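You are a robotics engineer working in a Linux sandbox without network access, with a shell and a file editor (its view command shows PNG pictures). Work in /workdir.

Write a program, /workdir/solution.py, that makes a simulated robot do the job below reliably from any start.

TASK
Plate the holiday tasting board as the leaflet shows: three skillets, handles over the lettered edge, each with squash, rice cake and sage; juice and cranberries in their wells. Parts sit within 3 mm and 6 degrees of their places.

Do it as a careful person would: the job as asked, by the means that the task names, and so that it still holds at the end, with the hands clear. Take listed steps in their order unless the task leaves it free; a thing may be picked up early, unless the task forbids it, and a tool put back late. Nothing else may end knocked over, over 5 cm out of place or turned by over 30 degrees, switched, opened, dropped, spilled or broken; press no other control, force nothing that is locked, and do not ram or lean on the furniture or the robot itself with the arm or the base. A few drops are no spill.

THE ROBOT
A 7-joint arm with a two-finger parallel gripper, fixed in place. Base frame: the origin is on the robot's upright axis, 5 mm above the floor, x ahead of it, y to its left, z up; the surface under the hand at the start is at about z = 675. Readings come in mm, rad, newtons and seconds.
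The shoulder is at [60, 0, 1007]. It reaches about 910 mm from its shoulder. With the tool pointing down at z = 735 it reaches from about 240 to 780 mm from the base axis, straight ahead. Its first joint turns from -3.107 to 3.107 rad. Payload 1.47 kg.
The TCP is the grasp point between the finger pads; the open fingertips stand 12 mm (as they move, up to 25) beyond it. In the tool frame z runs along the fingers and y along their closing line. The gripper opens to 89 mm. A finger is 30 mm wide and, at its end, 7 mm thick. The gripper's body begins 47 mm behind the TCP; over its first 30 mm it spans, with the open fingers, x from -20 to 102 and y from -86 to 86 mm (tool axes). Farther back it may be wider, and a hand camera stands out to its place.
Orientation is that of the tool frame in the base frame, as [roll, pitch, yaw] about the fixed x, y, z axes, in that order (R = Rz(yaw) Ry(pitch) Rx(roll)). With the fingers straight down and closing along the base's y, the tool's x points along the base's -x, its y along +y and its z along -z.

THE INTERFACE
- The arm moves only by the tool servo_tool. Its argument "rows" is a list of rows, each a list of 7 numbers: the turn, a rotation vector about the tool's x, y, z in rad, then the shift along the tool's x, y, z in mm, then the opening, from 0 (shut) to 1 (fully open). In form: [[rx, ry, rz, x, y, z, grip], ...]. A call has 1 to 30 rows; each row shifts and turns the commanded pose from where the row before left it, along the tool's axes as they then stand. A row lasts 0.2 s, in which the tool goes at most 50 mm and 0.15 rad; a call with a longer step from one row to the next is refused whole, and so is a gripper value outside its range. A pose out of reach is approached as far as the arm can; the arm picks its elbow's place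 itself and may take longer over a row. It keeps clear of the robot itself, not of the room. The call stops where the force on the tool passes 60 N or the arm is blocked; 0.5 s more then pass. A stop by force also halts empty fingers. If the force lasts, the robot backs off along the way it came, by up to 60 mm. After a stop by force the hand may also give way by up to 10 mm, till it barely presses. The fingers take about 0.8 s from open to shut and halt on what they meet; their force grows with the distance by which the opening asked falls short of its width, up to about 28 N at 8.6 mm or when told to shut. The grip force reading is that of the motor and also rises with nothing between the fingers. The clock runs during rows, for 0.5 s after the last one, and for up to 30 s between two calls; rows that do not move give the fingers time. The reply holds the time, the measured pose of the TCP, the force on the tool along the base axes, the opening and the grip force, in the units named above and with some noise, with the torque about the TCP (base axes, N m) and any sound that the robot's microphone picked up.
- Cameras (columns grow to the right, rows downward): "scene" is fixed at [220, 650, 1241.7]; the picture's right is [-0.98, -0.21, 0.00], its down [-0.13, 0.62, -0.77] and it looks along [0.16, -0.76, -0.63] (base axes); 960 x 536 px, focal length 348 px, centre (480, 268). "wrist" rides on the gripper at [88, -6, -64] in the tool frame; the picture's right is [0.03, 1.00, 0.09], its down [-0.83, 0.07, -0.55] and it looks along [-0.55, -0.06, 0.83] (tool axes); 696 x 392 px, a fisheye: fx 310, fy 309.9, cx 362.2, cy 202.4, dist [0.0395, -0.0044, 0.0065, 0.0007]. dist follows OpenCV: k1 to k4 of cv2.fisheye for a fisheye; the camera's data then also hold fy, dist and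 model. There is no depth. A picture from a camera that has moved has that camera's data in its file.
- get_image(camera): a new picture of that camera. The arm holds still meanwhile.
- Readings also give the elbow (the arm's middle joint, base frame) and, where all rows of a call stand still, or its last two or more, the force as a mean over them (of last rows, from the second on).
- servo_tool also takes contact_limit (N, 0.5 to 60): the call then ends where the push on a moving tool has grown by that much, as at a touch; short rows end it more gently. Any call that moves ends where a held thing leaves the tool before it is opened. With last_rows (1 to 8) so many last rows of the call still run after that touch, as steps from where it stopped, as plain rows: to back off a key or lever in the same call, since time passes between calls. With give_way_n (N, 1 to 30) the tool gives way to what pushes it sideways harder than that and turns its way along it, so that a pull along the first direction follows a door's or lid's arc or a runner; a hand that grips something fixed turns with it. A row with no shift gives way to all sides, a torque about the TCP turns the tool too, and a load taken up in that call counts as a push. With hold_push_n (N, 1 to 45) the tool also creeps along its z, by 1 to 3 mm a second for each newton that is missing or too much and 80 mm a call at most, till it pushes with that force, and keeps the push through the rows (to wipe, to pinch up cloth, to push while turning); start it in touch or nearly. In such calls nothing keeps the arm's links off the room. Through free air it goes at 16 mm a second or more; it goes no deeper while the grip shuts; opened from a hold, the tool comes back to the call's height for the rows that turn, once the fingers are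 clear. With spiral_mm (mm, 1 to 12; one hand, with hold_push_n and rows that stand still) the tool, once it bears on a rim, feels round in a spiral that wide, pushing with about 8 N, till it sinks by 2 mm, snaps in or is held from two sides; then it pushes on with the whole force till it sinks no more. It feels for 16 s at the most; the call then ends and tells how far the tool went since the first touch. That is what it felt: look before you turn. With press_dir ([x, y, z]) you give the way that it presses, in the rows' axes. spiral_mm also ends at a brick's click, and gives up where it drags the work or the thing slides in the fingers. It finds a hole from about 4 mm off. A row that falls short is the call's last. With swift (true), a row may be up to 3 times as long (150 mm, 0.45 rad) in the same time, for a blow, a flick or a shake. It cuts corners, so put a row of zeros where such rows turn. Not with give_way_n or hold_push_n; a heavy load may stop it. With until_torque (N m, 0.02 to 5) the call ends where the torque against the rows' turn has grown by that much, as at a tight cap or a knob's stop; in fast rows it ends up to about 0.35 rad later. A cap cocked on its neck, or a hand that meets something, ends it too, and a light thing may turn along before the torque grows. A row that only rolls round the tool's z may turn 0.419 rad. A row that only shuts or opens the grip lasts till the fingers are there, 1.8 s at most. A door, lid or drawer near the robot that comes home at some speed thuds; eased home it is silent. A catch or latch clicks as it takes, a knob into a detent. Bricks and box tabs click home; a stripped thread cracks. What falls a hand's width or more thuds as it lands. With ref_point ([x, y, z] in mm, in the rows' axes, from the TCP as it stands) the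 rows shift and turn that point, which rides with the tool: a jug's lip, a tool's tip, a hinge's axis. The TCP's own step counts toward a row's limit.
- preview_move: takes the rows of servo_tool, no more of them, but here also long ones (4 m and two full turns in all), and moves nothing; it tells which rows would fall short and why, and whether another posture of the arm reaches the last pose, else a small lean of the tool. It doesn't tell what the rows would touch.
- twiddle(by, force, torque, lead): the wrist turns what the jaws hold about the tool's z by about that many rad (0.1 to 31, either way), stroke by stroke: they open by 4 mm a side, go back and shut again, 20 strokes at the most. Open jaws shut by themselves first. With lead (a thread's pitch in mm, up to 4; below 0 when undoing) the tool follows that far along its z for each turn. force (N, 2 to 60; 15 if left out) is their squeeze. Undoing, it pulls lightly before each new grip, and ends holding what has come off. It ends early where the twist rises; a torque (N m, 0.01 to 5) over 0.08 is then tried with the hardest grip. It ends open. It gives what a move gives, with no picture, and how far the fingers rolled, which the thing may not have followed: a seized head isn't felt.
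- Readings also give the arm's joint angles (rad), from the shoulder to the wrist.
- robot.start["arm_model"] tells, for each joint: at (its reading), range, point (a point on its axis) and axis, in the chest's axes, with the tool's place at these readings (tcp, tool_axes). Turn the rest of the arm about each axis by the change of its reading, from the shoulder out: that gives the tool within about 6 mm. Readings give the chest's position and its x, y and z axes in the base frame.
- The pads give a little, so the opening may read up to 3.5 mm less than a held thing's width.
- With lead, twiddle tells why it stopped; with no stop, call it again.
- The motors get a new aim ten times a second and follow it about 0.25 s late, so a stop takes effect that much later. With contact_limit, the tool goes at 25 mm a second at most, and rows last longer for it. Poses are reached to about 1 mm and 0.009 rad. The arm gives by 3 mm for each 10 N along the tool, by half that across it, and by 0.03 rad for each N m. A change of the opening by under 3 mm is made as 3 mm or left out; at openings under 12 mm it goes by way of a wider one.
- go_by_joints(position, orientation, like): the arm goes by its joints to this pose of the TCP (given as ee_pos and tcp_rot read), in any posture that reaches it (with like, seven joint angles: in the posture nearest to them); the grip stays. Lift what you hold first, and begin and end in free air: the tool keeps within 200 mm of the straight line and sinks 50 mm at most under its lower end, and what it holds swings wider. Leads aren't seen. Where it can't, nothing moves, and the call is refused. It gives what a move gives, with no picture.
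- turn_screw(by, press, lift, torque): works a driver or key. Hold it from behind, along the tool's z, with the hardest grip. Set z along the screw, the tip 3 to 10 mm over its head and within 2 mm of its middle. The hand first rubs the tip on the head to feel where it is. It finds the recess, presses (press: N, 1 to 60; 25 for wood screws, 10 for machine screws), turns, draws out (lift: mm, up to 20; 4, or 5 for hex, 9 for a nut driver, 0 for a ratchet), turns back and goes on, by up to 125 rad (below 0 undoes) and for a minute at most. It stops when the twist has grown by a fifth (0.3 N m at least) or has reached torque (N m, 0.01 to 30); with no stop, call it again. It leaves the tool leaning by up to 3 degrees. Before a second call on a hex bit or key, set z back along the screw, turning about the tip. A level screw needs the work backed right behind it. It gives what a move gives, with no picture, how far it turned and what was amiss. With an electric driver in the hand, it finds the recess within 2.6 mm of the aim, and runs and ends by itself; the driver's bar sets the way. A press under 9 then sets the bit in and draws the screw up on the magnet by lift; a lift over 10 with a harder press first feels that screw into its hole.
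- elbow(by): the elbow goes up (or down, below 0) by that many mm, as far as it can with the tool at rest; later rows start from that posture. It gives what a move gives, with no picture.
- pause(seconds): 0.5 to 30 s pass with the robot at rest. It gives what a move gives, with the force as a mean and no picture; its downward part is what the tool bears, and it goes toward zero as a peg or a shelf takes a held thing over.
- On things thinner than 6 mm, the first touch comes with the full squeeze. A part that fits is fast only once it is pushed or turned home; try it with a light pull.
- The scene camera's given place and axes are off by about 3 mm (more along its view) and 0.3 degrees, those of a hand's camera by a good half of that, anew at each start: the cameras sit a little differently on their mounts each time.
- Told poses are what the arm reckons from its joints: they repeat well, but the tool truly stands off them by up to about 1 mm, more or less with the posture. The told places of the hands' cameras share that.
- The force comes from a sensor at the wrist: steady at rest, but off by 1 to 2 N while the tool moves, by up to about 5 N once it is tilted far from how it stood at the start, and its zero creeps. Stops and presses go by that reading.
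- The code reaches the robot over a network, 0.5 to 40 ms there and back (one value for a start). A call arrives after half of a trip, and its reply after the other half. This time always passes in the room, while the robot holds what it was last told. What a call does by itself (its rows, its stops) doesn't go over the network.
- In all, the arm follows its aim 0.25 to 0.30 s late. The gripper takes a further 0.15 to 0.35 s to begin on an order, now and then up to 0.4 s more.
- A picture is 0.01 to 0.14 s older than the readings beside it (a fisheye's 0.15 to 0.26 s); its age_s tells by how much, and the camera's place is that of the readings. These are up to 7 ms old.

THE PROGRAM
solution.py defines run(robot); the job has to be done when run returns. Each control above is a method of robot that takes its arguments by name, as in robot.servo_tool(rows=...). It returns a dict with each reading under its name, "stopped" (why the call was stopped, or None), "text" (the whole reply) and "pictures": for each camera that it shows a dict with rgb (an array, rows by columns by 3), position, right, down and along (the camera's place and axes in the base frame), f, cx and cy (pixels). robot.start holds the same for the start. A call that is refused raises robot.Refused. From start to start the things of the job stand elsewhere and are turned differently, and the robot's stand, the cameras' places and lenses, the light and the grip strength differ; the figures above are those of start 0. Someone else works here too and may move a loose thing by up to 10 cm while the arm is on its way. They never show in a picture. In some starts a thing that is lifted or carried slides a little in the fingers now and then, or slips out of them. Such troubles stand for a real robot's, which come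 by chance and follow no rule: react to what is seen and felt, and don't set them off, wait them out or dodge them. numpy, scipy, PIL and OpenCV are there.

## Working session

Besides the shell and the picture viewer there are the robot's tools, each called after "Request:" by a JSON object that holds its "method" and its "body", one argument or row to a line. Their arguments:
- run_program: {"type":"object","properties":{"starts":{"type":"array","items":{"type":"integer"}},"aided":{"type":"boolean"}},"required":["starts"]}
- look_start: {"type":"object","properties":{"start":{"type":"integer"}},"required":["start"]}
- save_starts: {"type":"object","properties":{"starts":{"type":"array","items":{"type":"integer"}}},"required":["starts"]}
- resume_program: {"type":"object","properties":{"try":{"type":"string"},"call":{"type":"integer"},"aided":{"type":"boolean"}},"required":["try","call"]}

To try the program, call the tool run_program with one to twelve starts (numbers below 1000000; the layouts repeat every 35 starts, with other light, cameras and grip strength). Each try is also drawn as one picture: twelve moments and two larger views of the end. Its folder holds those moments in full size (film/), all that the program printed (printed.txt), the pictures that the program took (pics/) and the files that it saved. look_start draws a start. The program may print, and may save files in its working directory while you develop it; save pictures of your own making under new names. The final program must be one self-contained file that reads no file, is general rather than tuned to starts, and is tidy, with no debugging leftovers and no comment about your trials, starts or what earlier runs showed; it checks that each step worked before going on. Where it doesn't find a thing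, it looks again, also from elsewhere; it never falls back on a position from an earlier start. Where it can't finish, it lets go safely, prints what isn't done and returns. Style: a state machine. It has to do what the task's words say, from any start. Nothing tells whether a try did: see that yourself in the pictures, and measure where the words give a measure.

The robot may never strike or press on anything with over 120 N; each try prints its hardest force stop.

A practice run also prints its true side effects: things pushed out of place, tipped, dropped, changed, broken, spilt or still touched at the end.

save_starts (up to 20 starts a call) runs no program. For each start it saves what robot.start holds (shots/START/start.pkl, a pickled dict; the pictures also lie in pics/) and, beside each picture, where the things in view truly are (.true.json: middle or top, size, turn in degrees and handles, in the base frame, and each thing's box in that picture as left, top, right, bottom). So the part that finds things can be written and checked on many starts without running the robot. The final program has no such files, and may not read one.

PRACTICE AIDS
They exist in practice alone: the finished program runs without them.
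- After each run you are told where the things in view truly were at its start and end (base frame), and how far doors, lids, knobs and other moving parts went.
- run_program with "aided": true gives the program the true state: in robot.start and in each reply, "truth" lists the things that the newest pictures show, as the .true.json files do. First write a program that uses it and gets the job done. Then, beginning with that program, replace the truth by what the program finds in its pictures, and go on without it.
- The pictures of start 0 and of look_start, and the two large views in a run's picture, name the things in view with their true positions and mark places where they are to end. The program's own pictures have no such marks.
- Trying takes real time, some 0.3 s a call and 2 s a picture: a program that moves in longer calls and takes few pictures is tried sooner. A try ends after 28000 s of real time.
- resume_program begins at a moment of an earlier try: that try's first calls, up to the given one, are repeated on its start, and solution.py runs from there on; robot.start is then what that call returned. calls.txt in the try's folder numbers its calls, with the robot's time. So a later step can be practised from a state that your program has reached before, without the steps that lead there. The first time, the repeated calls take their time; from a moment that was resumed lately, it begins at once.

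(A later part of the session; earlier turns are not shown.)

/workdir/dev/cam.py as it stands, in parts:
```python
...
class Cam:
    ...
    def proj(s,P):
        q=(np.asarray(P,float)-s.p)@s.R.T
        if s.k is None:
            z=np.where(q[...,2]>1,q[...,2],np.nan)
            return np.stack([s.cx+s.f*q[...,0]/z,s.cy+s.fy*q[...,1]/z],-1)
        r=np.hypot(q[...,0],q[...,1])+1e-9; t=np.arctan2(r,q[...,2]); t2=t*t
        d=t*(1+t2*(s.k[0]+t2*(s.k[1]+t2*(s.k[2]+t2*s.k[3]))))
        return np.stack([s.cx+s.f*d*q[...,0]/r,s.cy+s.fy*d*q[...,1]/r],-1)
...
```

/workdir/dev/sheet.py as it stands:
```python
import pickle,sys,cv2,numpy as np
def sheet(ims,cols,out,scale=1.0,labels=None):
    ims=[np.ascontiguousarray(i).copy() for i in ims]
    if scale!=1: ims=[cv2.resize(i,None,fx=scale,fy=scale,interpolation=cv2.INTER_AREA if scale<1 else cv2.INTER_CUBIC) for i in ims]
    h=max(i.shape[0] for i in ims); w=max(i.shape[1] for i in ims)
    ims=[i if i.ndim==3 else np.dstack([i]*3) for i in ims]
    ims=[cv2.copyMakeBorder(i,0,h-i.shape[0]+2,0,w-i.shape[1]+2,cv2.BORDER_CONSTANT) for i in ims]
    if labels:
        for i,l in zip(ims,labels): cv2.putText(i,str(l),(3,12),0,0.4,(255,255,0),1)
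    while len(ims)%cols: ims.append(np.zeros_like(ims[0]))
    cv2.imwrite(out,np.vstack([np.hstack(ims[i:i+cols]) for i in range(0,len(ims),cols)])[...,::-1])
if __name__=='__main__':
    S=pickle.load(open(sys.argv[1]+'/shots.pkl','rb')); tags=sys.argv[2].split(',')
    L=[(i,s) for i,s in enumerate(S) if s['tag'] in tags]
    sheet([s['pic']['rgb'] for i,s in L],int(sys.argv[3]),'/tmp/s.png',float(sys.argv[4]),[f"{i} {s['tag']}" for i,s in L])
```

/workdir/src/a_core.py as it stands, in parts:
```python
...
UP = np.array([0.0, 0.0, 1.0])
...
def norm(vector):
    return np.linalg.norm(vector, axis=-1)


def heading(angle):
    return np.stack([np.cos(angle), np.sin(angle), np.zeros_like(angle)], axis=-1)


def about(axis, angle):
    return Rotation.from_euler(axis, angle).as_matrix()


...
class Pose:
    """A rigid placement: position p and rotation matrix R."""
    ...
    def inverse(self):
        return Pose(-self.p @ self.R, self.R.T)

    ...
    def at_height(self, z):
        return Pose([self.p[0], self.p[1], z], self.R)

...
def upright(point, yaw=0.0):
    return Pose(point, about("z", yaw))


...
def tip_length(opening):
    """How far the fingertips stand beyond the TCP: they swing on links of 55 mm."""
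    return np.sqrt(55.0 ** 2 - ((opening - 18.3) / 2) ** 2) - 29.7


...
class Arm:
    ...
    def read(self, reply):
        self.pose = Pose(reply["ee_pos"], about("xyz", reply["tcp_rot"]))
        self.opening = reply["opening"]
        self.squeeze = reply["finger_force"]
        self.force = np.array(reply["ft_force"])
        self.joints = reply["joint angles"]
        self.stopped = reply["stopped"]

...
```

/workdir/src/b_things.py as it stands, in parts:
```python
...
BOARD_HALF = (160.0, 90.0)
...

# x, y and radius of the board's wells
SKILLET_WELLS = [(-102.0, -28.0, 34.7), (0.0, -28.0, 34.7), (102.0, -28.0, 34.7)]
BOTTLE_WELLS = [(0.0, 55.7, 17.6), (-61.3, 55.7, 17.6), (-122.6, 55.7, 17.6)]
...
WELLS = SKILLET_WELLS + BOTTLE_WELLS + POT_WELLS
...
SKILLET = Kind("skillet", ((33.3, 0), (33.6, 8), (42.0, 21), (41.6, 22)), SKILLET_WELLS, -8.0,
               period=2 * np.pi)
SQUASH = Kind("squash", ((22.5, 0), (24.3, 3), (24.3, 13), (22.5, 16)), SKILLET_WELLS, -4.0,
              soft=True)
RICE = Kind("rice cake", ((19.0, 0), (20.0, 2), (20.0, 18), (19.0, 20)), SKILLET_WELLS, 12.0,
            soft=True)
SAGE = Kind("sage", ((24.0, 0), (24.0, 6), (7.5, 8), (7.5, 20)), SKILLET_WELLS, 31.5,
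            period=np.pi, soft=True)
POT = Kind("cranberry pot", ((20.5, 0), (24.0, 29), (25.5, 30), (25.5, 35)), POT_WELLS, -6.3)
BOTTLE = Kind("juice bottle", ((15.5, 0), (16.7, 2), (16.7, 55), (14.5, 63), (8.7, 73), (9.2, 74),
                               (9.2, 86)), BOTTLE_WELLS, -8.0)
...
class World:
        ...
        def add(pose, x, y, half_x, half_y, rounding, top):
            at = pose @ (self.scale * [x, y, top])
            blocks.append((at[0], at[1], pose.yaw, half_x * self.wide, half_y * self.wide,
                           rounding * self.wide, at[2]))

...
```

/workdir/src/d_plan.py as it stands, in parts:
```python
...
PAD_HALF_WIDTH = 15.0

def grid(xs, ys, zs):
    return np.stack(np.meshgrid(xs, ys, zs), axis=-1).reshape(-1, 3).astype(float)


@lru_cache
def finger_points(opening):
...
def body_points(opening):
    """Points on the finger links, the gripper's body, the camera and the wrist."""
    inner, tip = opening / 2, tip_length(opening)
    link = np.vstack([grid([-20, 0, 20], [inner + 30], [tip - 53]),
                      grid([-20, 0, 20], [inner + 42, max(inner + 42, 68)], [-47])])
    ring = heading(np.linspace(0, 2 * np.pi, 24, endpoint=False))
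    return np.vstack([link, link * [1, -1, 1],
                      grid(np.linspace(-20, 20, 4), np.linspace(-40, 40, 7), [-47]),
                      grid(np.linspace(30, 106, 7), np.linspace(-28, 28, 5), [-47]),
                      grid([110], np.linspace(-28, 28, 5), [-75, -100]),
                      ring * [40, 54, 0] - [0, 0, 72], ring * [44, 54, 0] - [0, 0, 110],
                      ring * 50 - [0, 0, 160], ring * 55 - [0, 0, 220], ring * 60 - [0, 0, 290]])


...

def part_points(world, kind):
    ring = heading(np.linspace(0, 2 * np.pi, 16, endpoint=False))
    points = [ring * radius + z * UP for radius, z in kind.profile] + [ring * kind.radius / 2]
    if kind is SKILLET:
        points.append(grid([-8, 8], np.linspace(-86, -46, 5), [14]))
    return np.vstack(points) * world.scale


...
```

View /tmp/s.png

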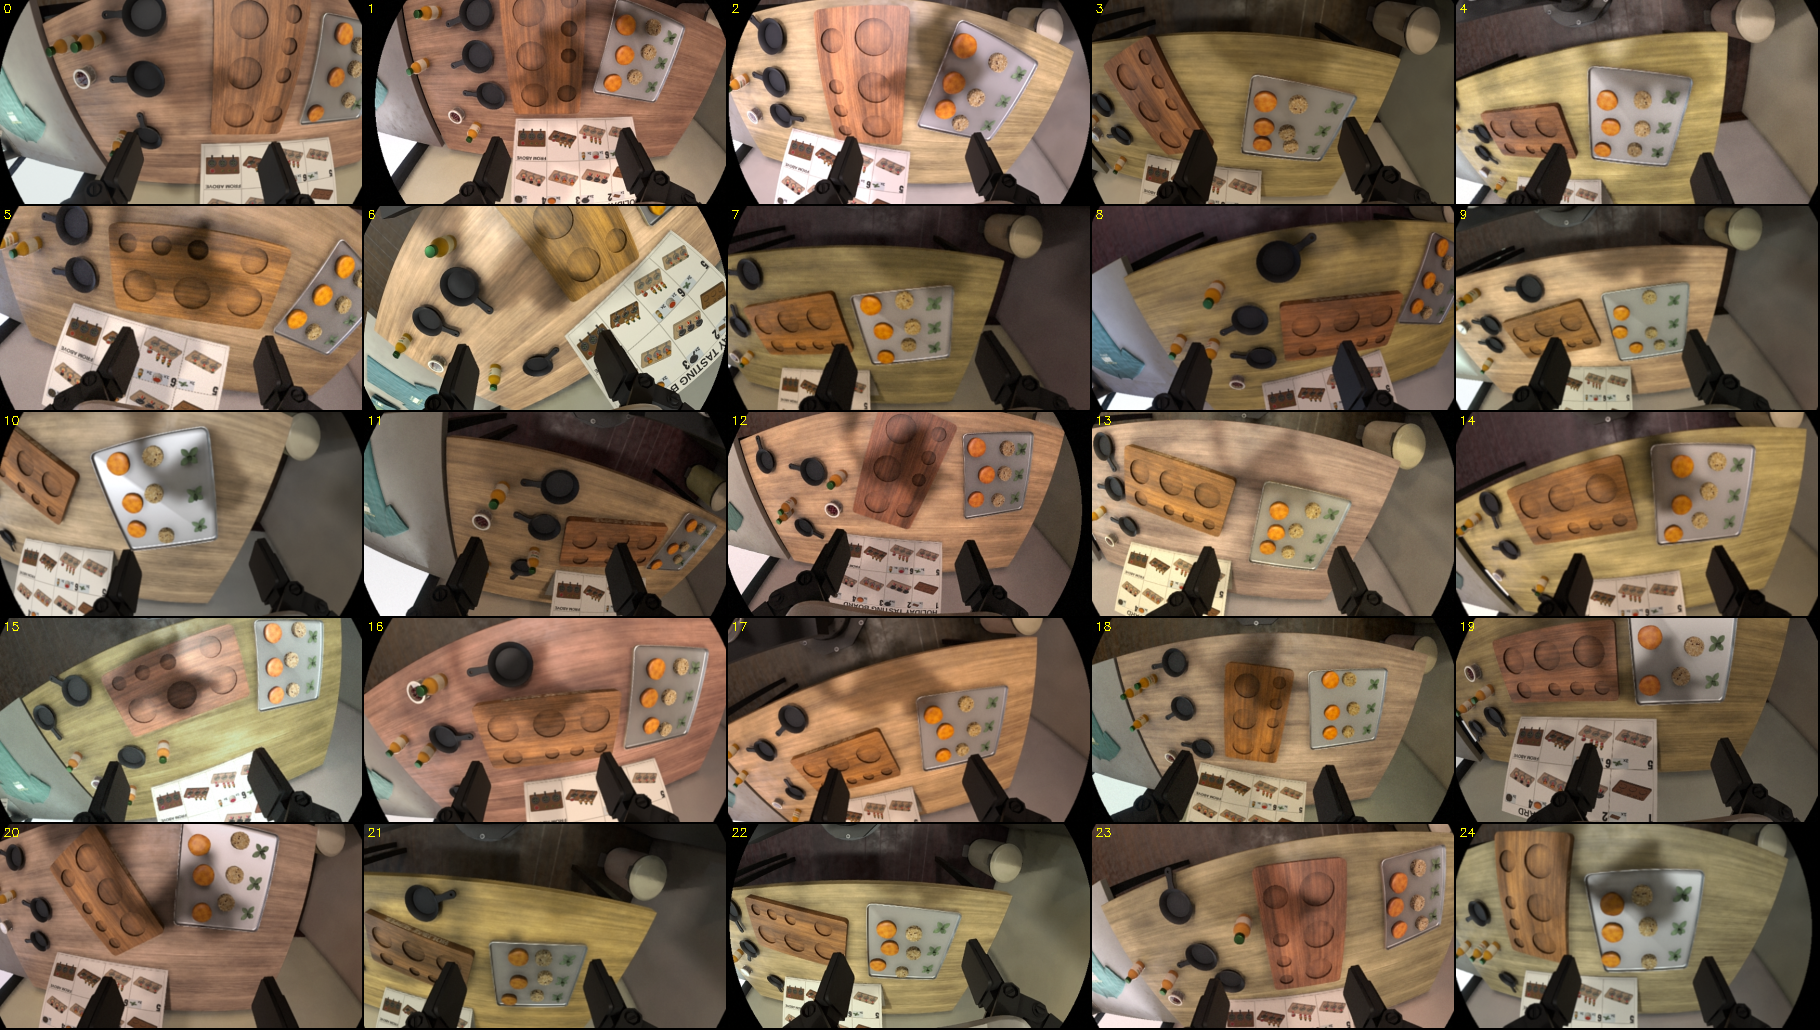

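```bash
cd /workdir && cat > dev/colours.py <<'EOF'
import pickle,json,sys,numpy as np,cv2
sys.path.insert(0,'dev'); from cam import Cam
np.set_printoptions(precision=2,suppress=True,linewidth=200)
rows={}
a=np.linspace(0,6.28,16)[:-1]; ring=np.c_[np.cos(a),np.sin(a),0*a]
for s in range(25):
    st=pickle.load(open(f'shots/{s}/start.pkl','rb')); c=Cam(st['pictures']['wrist'])
    T=json.load(open(f'shots/{s}/pics/000_scene.true.json'))['things']
    l=np.log(c.rgb.astype(np.float32)+8); F=np.dstack([l.mean(2),l[...,0]-l[...,1],l[...,1]-l[...,2]])
    def samp(name,P):
        uv=c.proj(P)
        if (uv[:,0]<60).any() or (uv[:,0]>640).any() or (uv[:,1]<3).any() or (uv[:,1]>240).any(): return
        rows.setdefault(name,[]).append(np.r_[s,np.median(F[uv[:,1].round().astype(int),uv[:,0].round().astype(int)],0)])
    for t in T:
        p=np.array([*t['centre'][:2],t['foot_top_z'][1]],float); n=t['name']
        if 'skillet' in n:
            y=np.radians(t['yaw']); p[:2]+=21.8*np.array([-np.sin(y),np.cos(y)]); samp('skillet',p+ring*25); samp('table',p+ring*55-[0,0,22])
        if 'squash' in n: samp('squash',p+ring*14)
        if 'rice' in n: samp('rice',p+ring*11); samp('tray',p+ring*33-[0,0,20])
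        if 'sage' in n: samp('sage',p+ring*7-[0,0,12])
        if 'bottle' in n: samp('cap',p+ring*3); samp('juice',p+ring*3-[0,0,30])
        if 'board' in n: samp('board',p+ring*50)
rows={k:np.array(v) for k,v in rows.items()}
for k,v in rows.items(): print(k.ljust(8),len(v),*[np.percentile(v[:,i],[0,10,50,90,100]) for i in (1,2,3)])
tr={s:rows['tray'][rows['tray'][:,0]==s,1:].mean(0) for s in set(rows['tray'][:,0])}
print('relative to tray')
for k,v in rows.items():
    v=np.array([r[1:]-tr[r[0]] for r in v if r[0] in tr]); print(k.ljust(8),len(v),*[np.percentile(v[:,i],[0,10,50,90,100]) for i in (0,1,2)])
EOF
python dev/colours.py; python -c "
import pickle
st=pickle.load(open('/workdir/shots/3/start.pkl','rb')); print({k:v for k,v in st['pictures']['wrist'].items() if k!='rgb'}); print([k for k in st])"
```

```text
board    14 [4.08 4.34 4.58 4.87 5.07] [0.27 0.29 0.37 0.43 0.48] [0.16 0.27 0.36 0.51 0.62]
cap      14 [3.68 3.97 4.07 4.58 4.69] [-0.59 -0.55 -0.41 -0.31 -0.31] [0.36 0.39 0.48 0.6  0.61]
juice    15 [3.83 3.88 4.24 4.52 4.6 ] [0.2  0.42 0.48 0.52 0.54] [0.83 0.87 1.11 2.29 2.35]
skillet  29 [3.28 3.59 3.82 4.14 4.33] [-0.08 -0.02  0.06  0.09  0.11] [-0.09 -0.08  0.    0.04  0.06]
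table    21 [4.01 4.45 4.73 5.   5.11] [0.03 0.12 0.18 0.29 0.34] [0.15 0.16 0.21 0.31 0.39]
squash   46 [4.03 4.27 4.68 4.89 5.23] [0.27 0.4  0.51 0.57 0.63] [0.45 0.71 1.01 1.7  2.23]
rice     40 [4.25 4.64 4.9  5.12 5.33] [0.1  0.14 0.23 0.28 0.29] [0.21 0.24 0.36 0.51 0.57]
tray     38 [4.41 4.69 4.98 5.23 5.4 ] [-0.03  0.01  0.1   0.15  0.17] [-0.03  0.01  0.08  0.13  0.19]
sage     38 [4.02 4.25 4.49 4.75 4.92] [-0.18 -0.16 -0.06 -0.03  0.01] [0.16 0.23 0.28 0.33 0.39]
relative to tray
board    12 [-0.81 -0.65 -0.35 -0.1  -0.08] [0.26 0.26 0.29 0.34 0.35] [0.12 0.21 0.29 0.38 0.49]
cap      9 [-0.99 -0.87 -0.69 -0.14 -0.06] [-0.54 -0.54 -0.51 -0.43 -0.43] [0.29 0.33 0.39 0.52 0.53]
juice    10 [-1.13 -1.08 -0.43 -0.27 -0.26] [0.31 0.33 0.4  0.42 0.43] [0.76 0.78 0.99 2.17 2.22]
skillet  19 [-1.41 -1.15 -1.02 -0.83 -0.75] [-0.08 -0.06 -0.05 -0.02 -0.01] [-0.11 -0.1  -0.06 -0.04 -0.  ]
table    15 [-0.46 -0.38 -0.12  0.04  0.14] [0.   0.07 0.12 0.16 0.22] [0.04 0.08 0.15 0.25 0.27]
squash   41 [-0.98 -0.74 -0.27 -0.02  0.01] [0.3  0.37 0.41 0.48 0.51] [0.41 0.59 0.9  1.63 2.1 ]
rice     40 [-0.85 -0.31 -0.03  0.11  0.18] [0.09 0.11 0.13 0.16 0.19] [0.17 0.2  0.32 0.38 0.45]
tray     38 [-0.48 -0.15  0.    0.14  0.32] [-0.01 -0.01  0.    0.01  0.01] [-0.02 -0.01  0.    0.01  0.03]
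sage     38 [-0.96 -0.68 -0.41 -0.31 -0.21] [-0.21 -0.18 -0.15 -0.13 -0.11] [0.13 0.16 0.21 0.25 0.29]
{'position': array([294.2, 235.4, 985.2]), 'right': array([0.0685, 0.9965, 0.0464]), 'down': array([ 0.8119, -0.0827,  0.5778]), 'along': array([ 0.5798, -0.0019, -0.8148]), 'f': 329.6, 'cx': 361.6, 'cy': 202.4, 'fy': 329.5, 'dist': array([-0.0008,  0.0252,  0.0037,  0.0005]), 'model': 'fisheye', 'age_s': 0.19}
['stopped', 'text', 'time', 'ee_pos', 'tcp_rot', 'ft_force', 'ft_torque', 'opening', 'finger_force', 'joint angles', 'elbow', 'chest position', 'chest axes', 'pictures', 'arm_model']
```

```bash
cd /workdir && cat > /tmp/sg.py <<'EOF'
import pickle,sys,numpy as np,cv2
sys.path.insert(0,'dev'); from cam import Cam
from sheet import sheet
ims=[]
for r in ('011_start5','011_start7'):
    S=pickle.load(open(f'runs/{r}/shots.pkl','rb')); wide=S[0]['truth'][0]['size'][0]/320
    for s in S:
        if s['tag'] in('look','check') and s['kind']=='sage':
            c=Cam(s['pic']); t=min((t for t in s['truth'] if 'sage' in t['name']),key=lambda t:np.linalg.norm(np.array(t['centre'][:2])-c.p[:2]))
            y=np.radians(t['yaw']); a,b=np.meshgrid(np.arange(-30,30,.2),np.arange(30,-30,-.2)); a=a*wide;b=b*wide
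            P=np.dstack([t['centre'][0]+a*np.cos(y)-b*np.sin(y),t['centre'][1]+a*np.sin(y)+b*np.cos(y),0*a+t['foot_top_z'][0]+5])
            uv=c.proj(P).astype(np.float32); im=cv2.remap(c.rgb,uv[...,0],uv[...,1],cv2.INTER_CUBIC)
            ims.append((255*(im/255)**.65).astype(np.uint8))
sheet(ims,6,'/tmp/s.png')
EOF
python /tmp/sg.py
```

```text
(no output)
```

View /tmp/s.png

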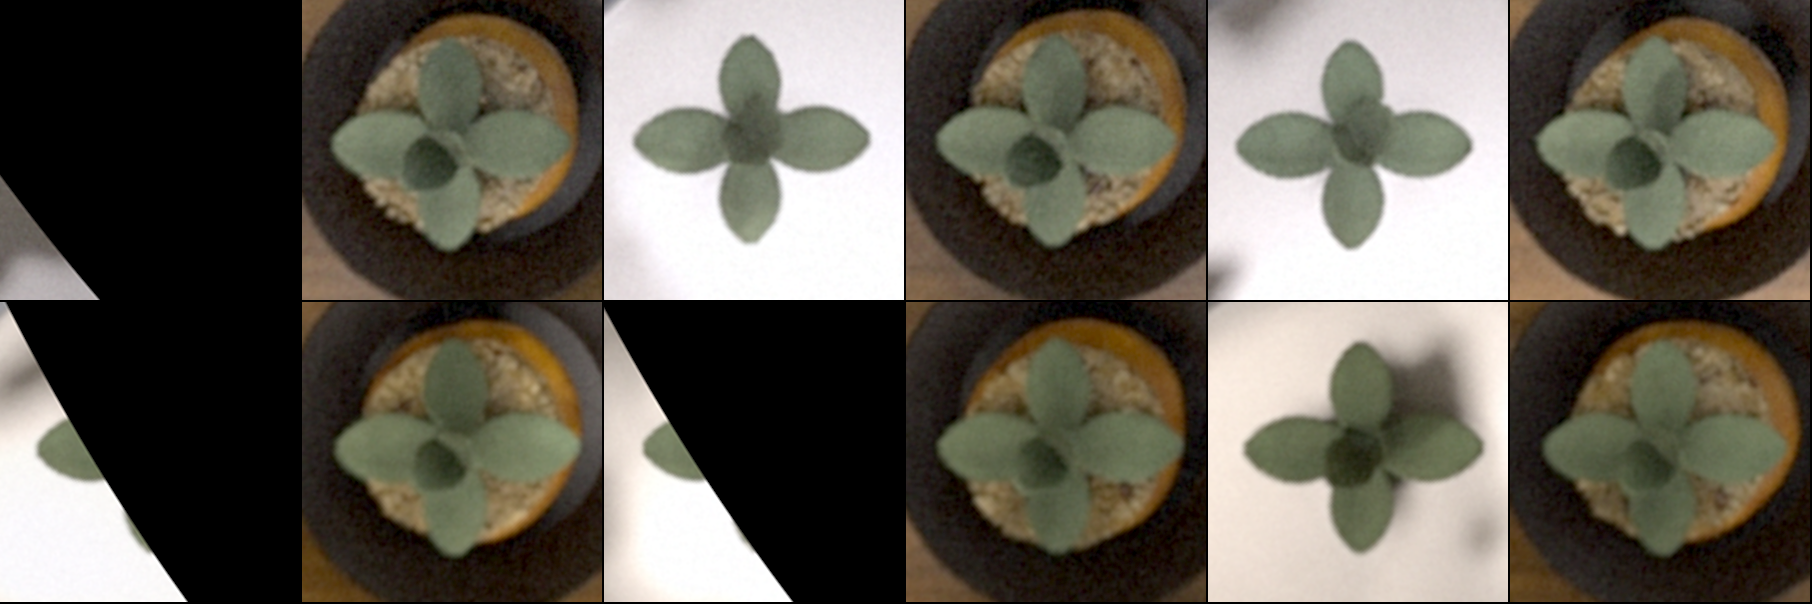

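```bash
cd /workdir && cat > src/c_vision.py <<'EOF'

# ------------------------------------------------------------------------------------ seeing
# A colour is (light, red, yellow): the logs of the brightness, of red / green and of green / blue.

CHANNEL_WEIGHTS = np.float32([1.0, 3.0, 1.5])
FIELD_OF_VIEW = np.radians(61)


class View:
    """One picture of the hand's camera; hidden lists the point sets that stand in its way."""

    def __init__(self, picture, mount, hidden):
        axes = np.column_stack([picture["right"], picture["down"], picture["along"]])
        self.told = Pose(picture["position"], Rotation.from_matrix(axes).as_matrix())
        self.pose = self.told @ mount
        self.focal = np.float32([picture["f"], picture["fy"]])
        self.centre = np.float32([picture["cx"], picture["cy"]])
        self.lens = np.float32([*picture["dist"][::-1], 1.0])
        r, g, b = cv2.split(np.log(blur(picture["rgb"], 0.7) + 8))
        self.colour = cv2.merge([(r + g + b) / 3, r - g, g - b])
        self.clear = np.zeros_like(r)
        rim = np.sin(FIELD_OF_VIEW) * circle(48) + np.cos(FIELD_OF_VIEW) * UP
        for points, value in [(self.pose @ rim, 1.0)] + [(points, 0.0) for points in hidden]:
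            cv2.fillConvexPoly(self.clear, cv2.convexHull(np.int32(self.project(points))), value)
        self.clear = cv2.erode(self.clear, np.ones((9, 9)))

    def project(self, points):
        ray = np.float32(points - self.pose.p) @ np.float32(self.pose.R)
        aside = np.hypot(ray[..., 0], ray[..., 1]) + 1e-6
        angle = np.minimum(np.arctan2(aside, ray[..., 2]), 1.3)
        stretch = angle * np.polyval(self.lens, angle ** 2) / aside
        return self.centre + self.focal * ray[..., :2] * stretch[..., None]

    def sample(self, points, *layers):
        """What the layers hold where a table of points shows in the picture."""
        pixels = self.project(points)
        return [cv2.remap(layer, pixels, None, cv2.INTER_LINEAR) for layer in layers]

    def shows(self, points):
        return self.sample(points[None], self.clear)[0][0] > 0.99

    @cached_property
    def grain(self):
        detail = blur(self.colour[..., 0], 1.0) - blur(self.colour[..., 0], 4.0)
        return self.clear * detail / np.sqrt(blur(detail ** 2, 6.0) + 0.01 ** 2)

    @cached_property
    def cap_green(self):
        _, red, yellow = cv2.split(self.colour)
        return self.clear * np.clip(-4 * red, 0, 1) * np.clip(8 * yellow - 0.8, 0, 1)


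def blur(image, sigma):
    return cv2.GaussianBlur(np.float32(image), (0, 0), sigma)


def square(centre, half, step):
    line = np.arange(-half, half + step / 2, step)
    return centre + grid(line, line, [0]).reshape(len(line), len(line), 3)


def agreed_height(views, layers, points, heights):
    """The height at which the views' layers agree best on what lies over these points."""
    agreement = []
    for z in heights:
        level = points * [1, 1, 0] + z * UP
        values = np.array([view.sample(level, layer)[0] for view, layer in zip(views, layers)])
        agreement.append((values.sum(axis=0) ** 2 - (values ** 2).sum(axis=0)).sum())
    return heights[np.argmax(agreement)]


@dataclass
class Outline:
    """Points on a thing's edges, with level normals that point outward."""
    points: np.ndarray
    normals: np.ndarray
    sunken: np.ndarray  # True where the edge is a well's rim, which is darker inside

    def __add__(self, other):
        return Outline(np.vstack([self.points, other.points]),
                       np.vstack([self.normals, other.normals]), np.r_[self.sunken, other.sunken])

    def at(self, pose):
        return Outline(pose @ self.points, self.normals @ pose.R.T, self.sunken)


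def ring_outline(centre, radius, count=60, sunken=False):
    return Outline(centre + radius * circle(count), circle(count), np.full(count, sunken))


def line_outline(corners, z, spacing):
    """Along corners that run anticlockwise round the thing."""
    corners = np.array(corners, float)
    run = np.r_[0, np.cumsum(norm(np.diff(corners, axis=0)))]
    stops = np.linspace(0, run[-1], round(run[-1] / spacing) + 1)
    points = np.column_stack([np.interp(stops, run, axis) for axis in corners.T] + [0 * stops + z])
    normals = np.cross(np.gradient(points, axis=0), UP)
    return Outline(points, normals / norm(normals)[:, None], np.full(len(stops), False))


def tongue_outline(half_widths, yaw, z, spacing):
    """A leaf or handle that points along yaw, from its half-widths at some distances."""
    corners = [(d, -w) for d, w in half_widths] + list(half_widths[-2::-1])
    return line_outline(corners, z, spacing).at(upright([0, 0, 0], yaw))


def scaled(outlines, scale):
    whole = sum(outlines[1:], outlines[0])
    return Outline(whole.points * scale, whole.normals, whole.sunken)


def board_outline(wide):
    outlines = [ring_outline([x, y, 0], r, round(2 * r), sunken=True) for x, y, r in WELLS]
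    x, y = BOARD_HALF
    for side in (1, -1):
        outlines.append(line_outline(side * np.array([(15 - x, -y), (x - 15, -y)]), 0, 5))
        outlines.append(line_outline(side * np.array([(x, 15 - y), (x, y - 15)]), 0, 5))
    return scaled(outlines, wide)


def part_outline(kind, scale, eye=1e6 * UP):
    """The edges that a part shows to an eye at this place of the part's own frame."""
    if kind is SAGE:
        return scaled([tongue_outline(length * np.array(SAGE_LEAF), i * np.pi / 2, SAGE_LEAF_HEIGHT, 1.5)
                       for i, length in enumerate(2 * SAGE_LEAF_LENGTHS)], scale)
    radii, heights = np.array(kind.profile[-2:] if kind is BOTTLE else kind.profile).T
    eye, normals = eye / scale, circle(60)
    widest = ((radii - (normals @ eye)[:, None]) / (eye[2] - heights)).argmax(axis=1)
    points = radii[widest, None] * normals + heights[widest, None] * UP
    outlines = [Outline(points, normals, np.full(len(points), False))]
    if kind is SKILLET:
        outlines.append(tongue_outline(SKILLET_HANDLE, -np.pi / 2, 20.5, 2.0))
    if kind is POT:
        outlines.append(ring_outline(kind.height * UP, POT_WINDOW))
    return scaled(outlines, scale)


class Patch:
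    """A level square of the workplace, as the views together show it from above.

    Edges are kept as complex numbers with twice the angle of their normals, so that light-dark
    and dark-light count alike; a clear edge has a length near 1.
    """

    def __init__(self, views, centre, half, step):
        self.step = step
        self.points = square(centre, half, step)
        size = len(self.points)
        self.colour = np.zeros((size, size, 3), np.float32)
        self.edges = np.zeros((size, size), np.complex64)
        weights = np.full((size, size), 1e-9, np.float32)
        for view in views:
            reach = 1.6 * (view.pose.p[2] - centre[2])
            low, high = (np.clip(self.cell(view.pose.p + d), 0, size) for d in (-reach, reach))
            window = np.s_[low[1]:high[1], low[0]:high[0]]
            if min(high - low) < 5:
                continue
            colour, clear = view.sample(self.points[window], view.colour, view.clear)
            sight = view.pose.p - self.points[window]
            weight = cv2.erode(np.floor(clear + 0.01), np.ones((7, 7))) * np.float32(
                (sight[..., 2] / norm(sight)) ** 4 * (300 / norm(sight)) ** 2)
            along_y, along_x = np.gradient(blur(colour, 0.8) * CHANNEL_WEIGHTS, axis=(0, 1))
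            slopes = (along_x + 1j * along_y) ** 2
            self.edges[window] += weight * slopes.sum(axis=2) / (np.abs(slopes).sum(axis=2) + 0.05 ** 2)
            self.colour[window] += weight[..., None] * colour
            weights[window] += weight
        self.colour /= weights[..., None]
        self.edges /= weights
        self.seen = weights > 1e-3

    def cell(self, points):
        """Column and row."""
        return np.rint((points[..., :2] - self.points[0, 0, :2]) / self.step).astype(int)

    def lookup(self, layer, points):
        cells = np.clip(self.cell(points), 0, len(layer) - 1)
        return layer[cells[..., 1], cells[..., 0]]

    def colours(self, points):
        return self.lookup(self.colour, points)[self.lookup(self.seen, points)]

    def response(self, outline):
        """For each cell: how well the edges follow the outline when it is centred there."""
        half = int(norm(outline.points[:, :2]).max() / self.step) + 3
        kernel = np.zeros((2 * half + 1, 2 * half + 1), np.complex64)
        column, row = np.rint(outline.points[:, :2] / self.step).astype(int).T + half
        np.add.at(kernel, (row, column), (outline.normals @ [1, 1j, 0]) ** 2 / len(row))
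        return sum(cv2.filter2D(np.float32(part(self.edges)), -1, np.float32(part(kernel)),
                                borderType=cv2.BORDER_CONSTANT) for part in (np.real, np.imag))

    def peaks(self, response, least, count):
        tops = (response > least) & (response == ndimage.maximum_filter(response, int(20 / self.step)))
        return self.points[tops][np.argsort(-response[tops])[:count]]

    def best_match(self, outline, centres, yaws):
        """The score and pose, out of these centres and yaws, at which the outline fits best."""
        best = (-1.0, None)
        for yaw in yaws:
            turned = outline.at(upright([0, 0, 0], yaw))
            edges = self.lookup(self.edges, centres[:, None] + turned.points)
            scores = (edges * (turned.normals @ [1, -1j, 0]) ** 2).real.mean(axis=1)
            if scores.max() > best[0]:
                best = (scores.max(), upright(centres[scores.argmax()], yaw))
        return best


def trace(view, outline, reach):
    """Looks across the outline for the true edge: which points have one, and the rays to them."""
    offsets = np.arange(-reach - 2, reach + 2.01, 0.125)
    lines = outline.points[:, None] + offsets[:, None] * outline.normals[:, None]
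    colour, clear = view.sample(lines, view.colour, view.clear)
    slopes = ndimage.gaussian_filter(colour * CHANNEL_WEIGHTS, (0.8, 4, 0), order=(0, 1, 0)) / 0.125
    strength = np.where(outline.sunken[:, None], slopes[..., 0], norm(slopes))
    tops = (strength == ndimage.maximum_filter1d(strength, 5)) & (np.abs(offsets) <= reach)
    strength = tops * strength * (1 - 0.5 * (offsets / reach) ** 2)
    found = (clear.min(axis=1) > 0.99) & (strength.max(axis=1) > 0.025)
    return found, view.pose.inverse() @ lines[found, strength.argmax(axis=1)[found]]


def misfit(camera, outline, found, rays):
    """How far outside the outline the traced rays pass."""
    points, rays = outline.points[found], rays @ camera.R.T
    hits = camera.p + rays * ((points - camera.p)[:, 2] / rays[:, 2])[:, None]
    return ((hits - points) * outline.normals[found]).sum(axis=1)


def fit_outlines(views, outlines, pose, reaches):
    """Shifts and turns the pose till each view's outline lies on its edges.

    Also returns the share of the outlines' visible points that then lie on an edge.
    """
    def moved(x):
        return upright(pose.p + [x[0], x[1], 0], pose.yaw + x[2] / 50)

    def misfits(x):
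        return np.concatenate([misfit(view.pose, outline.at(moved(x)), *traced) - x[3]
                               for view, outline, traced in zip(views, outlines, traces)])

    x = np.zeros(4)
    for reach in reaches:
        traces = [trace(view, outline.at(moved(x)), reach) for view, outline in zip(views, outlines)]
        x = least_squares(lambda x: np.r_[misfits(x), [0.02, 0.02, 0.02, 1.0] * x], x,
                          loss="cauchy", f_scale=reach / 4).x
    visible = sum(view.shows(moved(x) @ outline.points).sum() for view, outline in zip(views, outlines))
    return moved(x), (np.abs(misfits(x)) < 0.7).sum() / max(visible, 40)


def find_table(views):
    """The height of the table's top."""
    middle = np.mean([view.pose.p for view in views], axis=0)
    return agreed_height(views, [view.grain for view in views], square(middle, 480, 8),
                         middle[2] - np.arange(230, 560, 2.0))


def find_board(views, height, wides):
    """The best match for the board's wells and edges: score, pose and width factor."""
    middle = np.mean([view.pose.p for view in views], axis=0)
    patch = Patch(views, Pose(middle).at_height(height).p, 640, 2.0)
    rims = np.max([patch.response(ring_outline(0 * UP, wide * radius))
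                   for wide in wides[::3] for radius in (SKILLET_WELLS[0][2], SKILLET.radius)], axis=0)
    centres = patch.peaks(rims, 0.0, 14)
    matches = []
    for wide in wides:
        for x, y, _ in SKILLET_WELLS:
            from_well = Pose([-x * wide, -y * wide, 0])
            score, pose = patch.best_match(board_outline(wide).at(from_well), centres,
                                           np.radians(np.arange(0, 360, 1.0)))
            matches.append((score, pose @ from_well, wide))
    return max(matches, key=lambda match: match[0])


def calibrate(views, board, wide):
    """Fits the board's pose and size, and how the camera sits on its mount, to the board's edges."""
    unit = board_outline(1.0)

    def unpack(x):
        return (upright(board.p + x[:3], board.yaw + x[3] / 150), wide + x[4] / 150,
                Pose(x[5:8], Rotation.from_rotvec(x[8:] / 500).as_matrix()))

    def misfits(x):
        pose, size, mount = unpack(x)
        outline = scaled([unit], size).at(pose)
        return np.concatenate([misfit(view.told @ mount, outline, *traced)
                               for view, traced in zip(views, traces)] + [0.1 * x[5:]])

    x = np.zeros(11)
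    for reach in (8.0, 5.0, 3.0, 2.0, 1.5):
        pose, size, _ = unpack(x)
        traces = [trace(view, scaled([unit], size).at(pose), reach) for view in views]
        x = least_squares(misfits, x, loss="cauchy", f_scale=reach / 5).x
        for view in views:
            view.pose = view.told @ unpack(x)[2]
    return unpack(x)
EOF
python - <<'EOF'
import re
p='/workdir/src/a_core.py'; s=open(p).read()
s=s.replace('''def about(axis, angle):''','''def circle(count):
    return heading(np.linspace(0, 2 * np.pi, count, endpoint=False))


def grid(xs, ys, zs):
    return np.stack(np.meshgrid(xs, ys, zs), axis=-1).reshape(-1, 3).astype(float)


def about(axis, angle):''')
s=s.replace('''    return Pose(point, about("z", yaw))''','''    cos, sin = np.cos(yaw), np.sin(yaw)
    return Pose(point, np.array([[cos, -sin, 0.0], [sin, cos, 0.0], [0.0, 0.0, 1.0]]))''')
open(p,'w').write(s)
p='/workdir/src/d_plan.py'; s=open(p).read()
s=s.replace('''def grid(xs, ys, zs):
    return np.stack(np.meshgrid(xs, ys, zs), axis=-1).reshape(-1, 3).astype(float)


''','')
s=s.replace("heading(np.linspace(0, 2 * np.pi, 24, endpoint=False))","circle(24)").replace("heading(np.linspace(0, 2 * np.pi, 16, endpoint=False))","circle(16)")
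s=s.replace('''def part_points(world, kind):''','''def hand_shapes(opening):
    """The pieces of the hand that its camera sees, each as a set of points."""
    inner, tip = opening / 2, tip_length(opening)
    across = [-PAD_HALF_WIDTH, PAD_HALF_WIDTH + 1]
    knuckle = grid(across, [inner, inner + 19], [tip - 42])
    pad = np.vstack([grid(across, [inner, inner + 8], [tip + 1]),
                     grid(across, [inner + 13], [tip - 15]), knuckle])
    link = np.vstack([knuckle, grid([-20, 20], [inner + 34], [tip - 53]),
                      grid([-20, 20], [0.4 * inner, inner + 44], [-47]),
                      grid([-20, 20], [0, 70], [-75])])
    palm = grid([-22, 26], [-45, 0, 45], [-50, -75])
    return [pad, link, pad * [1, -1, 1], link * [1, -1, 1], palm]


def part_points(world, kind):''')
open(p,'w').write(s)
p='/workdir/src/b_things.py'; s=open(p).read()
s=s.replace('''
# x, y and radius of the board's wells''','''POT_WINDOW = 19.5  # radius of the clear middle of the lid

# half-widths at distances from the middle; the leaf's are shares of its length
SKILLET_HANDLE = [(45, 7.3), (55, 6.1), (77.8, 8.25), (82, 7.1), (85, 4.1), (86, 0)]
SAGE_LEAF = [(0.38, 0.25), (0.55, 0.283), (0.68, 0.265), (0.8, 0.21), (0.92, 0.11), (1.0, 0)]
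SAGE_LEAF_LENGTHS, SAGE_LEAF_HEIGHT = [24.0, 21.3], 4.5

# x, y and radius of the board's wells''')
open(p,'w').write(s)
EOF
cat > dev/lib.py <<'EOF'
import pickle,sys,time,glob
sys.path.insert(0,'/workdir/dev')
from sheet import sheet
for f in sorted(glob.glob('/workdir/src/*.py')): exec(compile(open(f).read(),f,'exec'))
np.set_printoptions(precision=2,suppress=True,linewidth=200)
NAMES={SKILLET:'skillet',SQUASH:'squash',RICE:'rice',SAGE:'sage',BOTTLE:'bottle',POT:'pot'}
def load(run):
    return pickle.load(open(f'/workdir/runs/{run}/shots.pkl','rb'))
def mkview(s,mount=Pose()):
    T=Pose(s['p'],s['R']); return View(s['pic'],mount,[T@h for h in hand_shapes(s['opening'])])
def truepose(k,t,wide):
    P=upright([*t['centre'][:2],t['foot_top_z'][0]+(0.8 if k is SAGE else 0)],np.radians(t['yaw']))
    return P@Pose([0,21.8*wide,0]) if k is SKILLET else P
def torgb(c):
    l,r,y=np.moveaxis(c,-1,0); g=l-(r-y)/3
    return np.clip(np.exp(np.stack([g+r,g,g-y],-1))-8,0,255).astype(np.uint8)
EOF
cat > dev/t1.py <<'EOF'
from lib import *
ims=[];ms=[]
for run in ('010_start1','011_start5','011_start7'):
    S=load(run); T=S[0]['truth']; b=T[0]
    V=[mkview(s) for s in S if s['tag']=='survey']; B=[mkview(s) for s in S if s['tag']=='board']
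    t=time.time(); z=find_table(V); print(run,'table',z,b['foot_top_z'],round(time.time()-t,1))
    t=time.time(); sc,pose,wide=find_board(V,z+22,np.arange(0.88,1.19,0.015)); print(' board',sc,pose.p,np.degrees(pose.yaw),wide*320,b['centre'],b['yaw'],b['size'],round(time.time()-t,1))
    U=[v for v in V if v.shows(pose@board_outline(wide).points).mean()>0.5 and norm((v.pose.p-pose.p)[:2])<250]+B
    t=time.time(); pose,wide,mount=calibrate(U,pose,wide); print(' cal',len(U),pose.p,np.degrees(pose.yaw),wide*320,mount.p,Rotation.from_matrix(mount.R).as_rotvec()*1000,round(time.time()-t,1))
    pickle.dump((pose.p,pose.yaw,wide,mount.p,mount.R),open(f'/tmp/{run}.cal','wb'))
    for v in V: v.pose=v.told@mount
    P=Patch(V+B,pose.p,560,2.0); ims+=[torgb(P.colour),(np.abs(P.edges)*255).astype(np.uint8)]
    ms+=[(torgb(v.colour)*(0.5+0.5*v.clear[...,None])+100*(1-v.clear[...,None])*[1,0,0]).astype(np.uint8) for v in (V[2],mkview(S[-9]))]
sheet(ims[::2]+ims[1::2],3,'/tmp/s.png'); sheet(ms,3,'/tmp/m.png',0.6)
EOF
python dev/t1.py
```

```text
010_start1 table 668.2777777777778 [664.0, 684.0] 0.8
 board 0.699307202578661 [ 449.73 -146.13  690.28] -4.0000000000000195 339.20000000000005 [449.0, -144.0, 674.0] -4.0 [342.0, 193.0, 20.0] 5.2
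 cal 5 [ 449.29 -144.9   683.91] -4.225123896364706 343.3220127325695 [ 0.23 -1.39  2.19] [-3.32 -4.38  4.53] 0.2
011_start5 table 802.4333333333334 [799.0, 823.0] 0.8
 board 0.644028169557111 [530.61  -4.5  824.43] 84.0 363.20000000000005 [531.0, -6.0, 811.0] 84.0 [361.0, 204.0, 24.0] 5.3
 cal 5 [530.92  -6.4  822.56] 83.78614339615233 361.8380298835203 [ 3.31  1.12 -1.42] [ 0.4  -2.02 -5.68] 0.2
011_start7 table 754.4375 [751.0, 771.0] 0.6
 board 0.6300215563002506 [ 579.58 -119.22  776.44] -87.99999999999999 348.80000000000007 [580.0, -120.0, 761.0] -88.0 [350.0, 198.0, 20.0] 5.4
 cal 7 [ 578.65 -119.8   769.88] -88.29199497119161 351.88919684612307 [0.76 0.01 2.04] [-4.57  0.23 -0.73] 0.3
```

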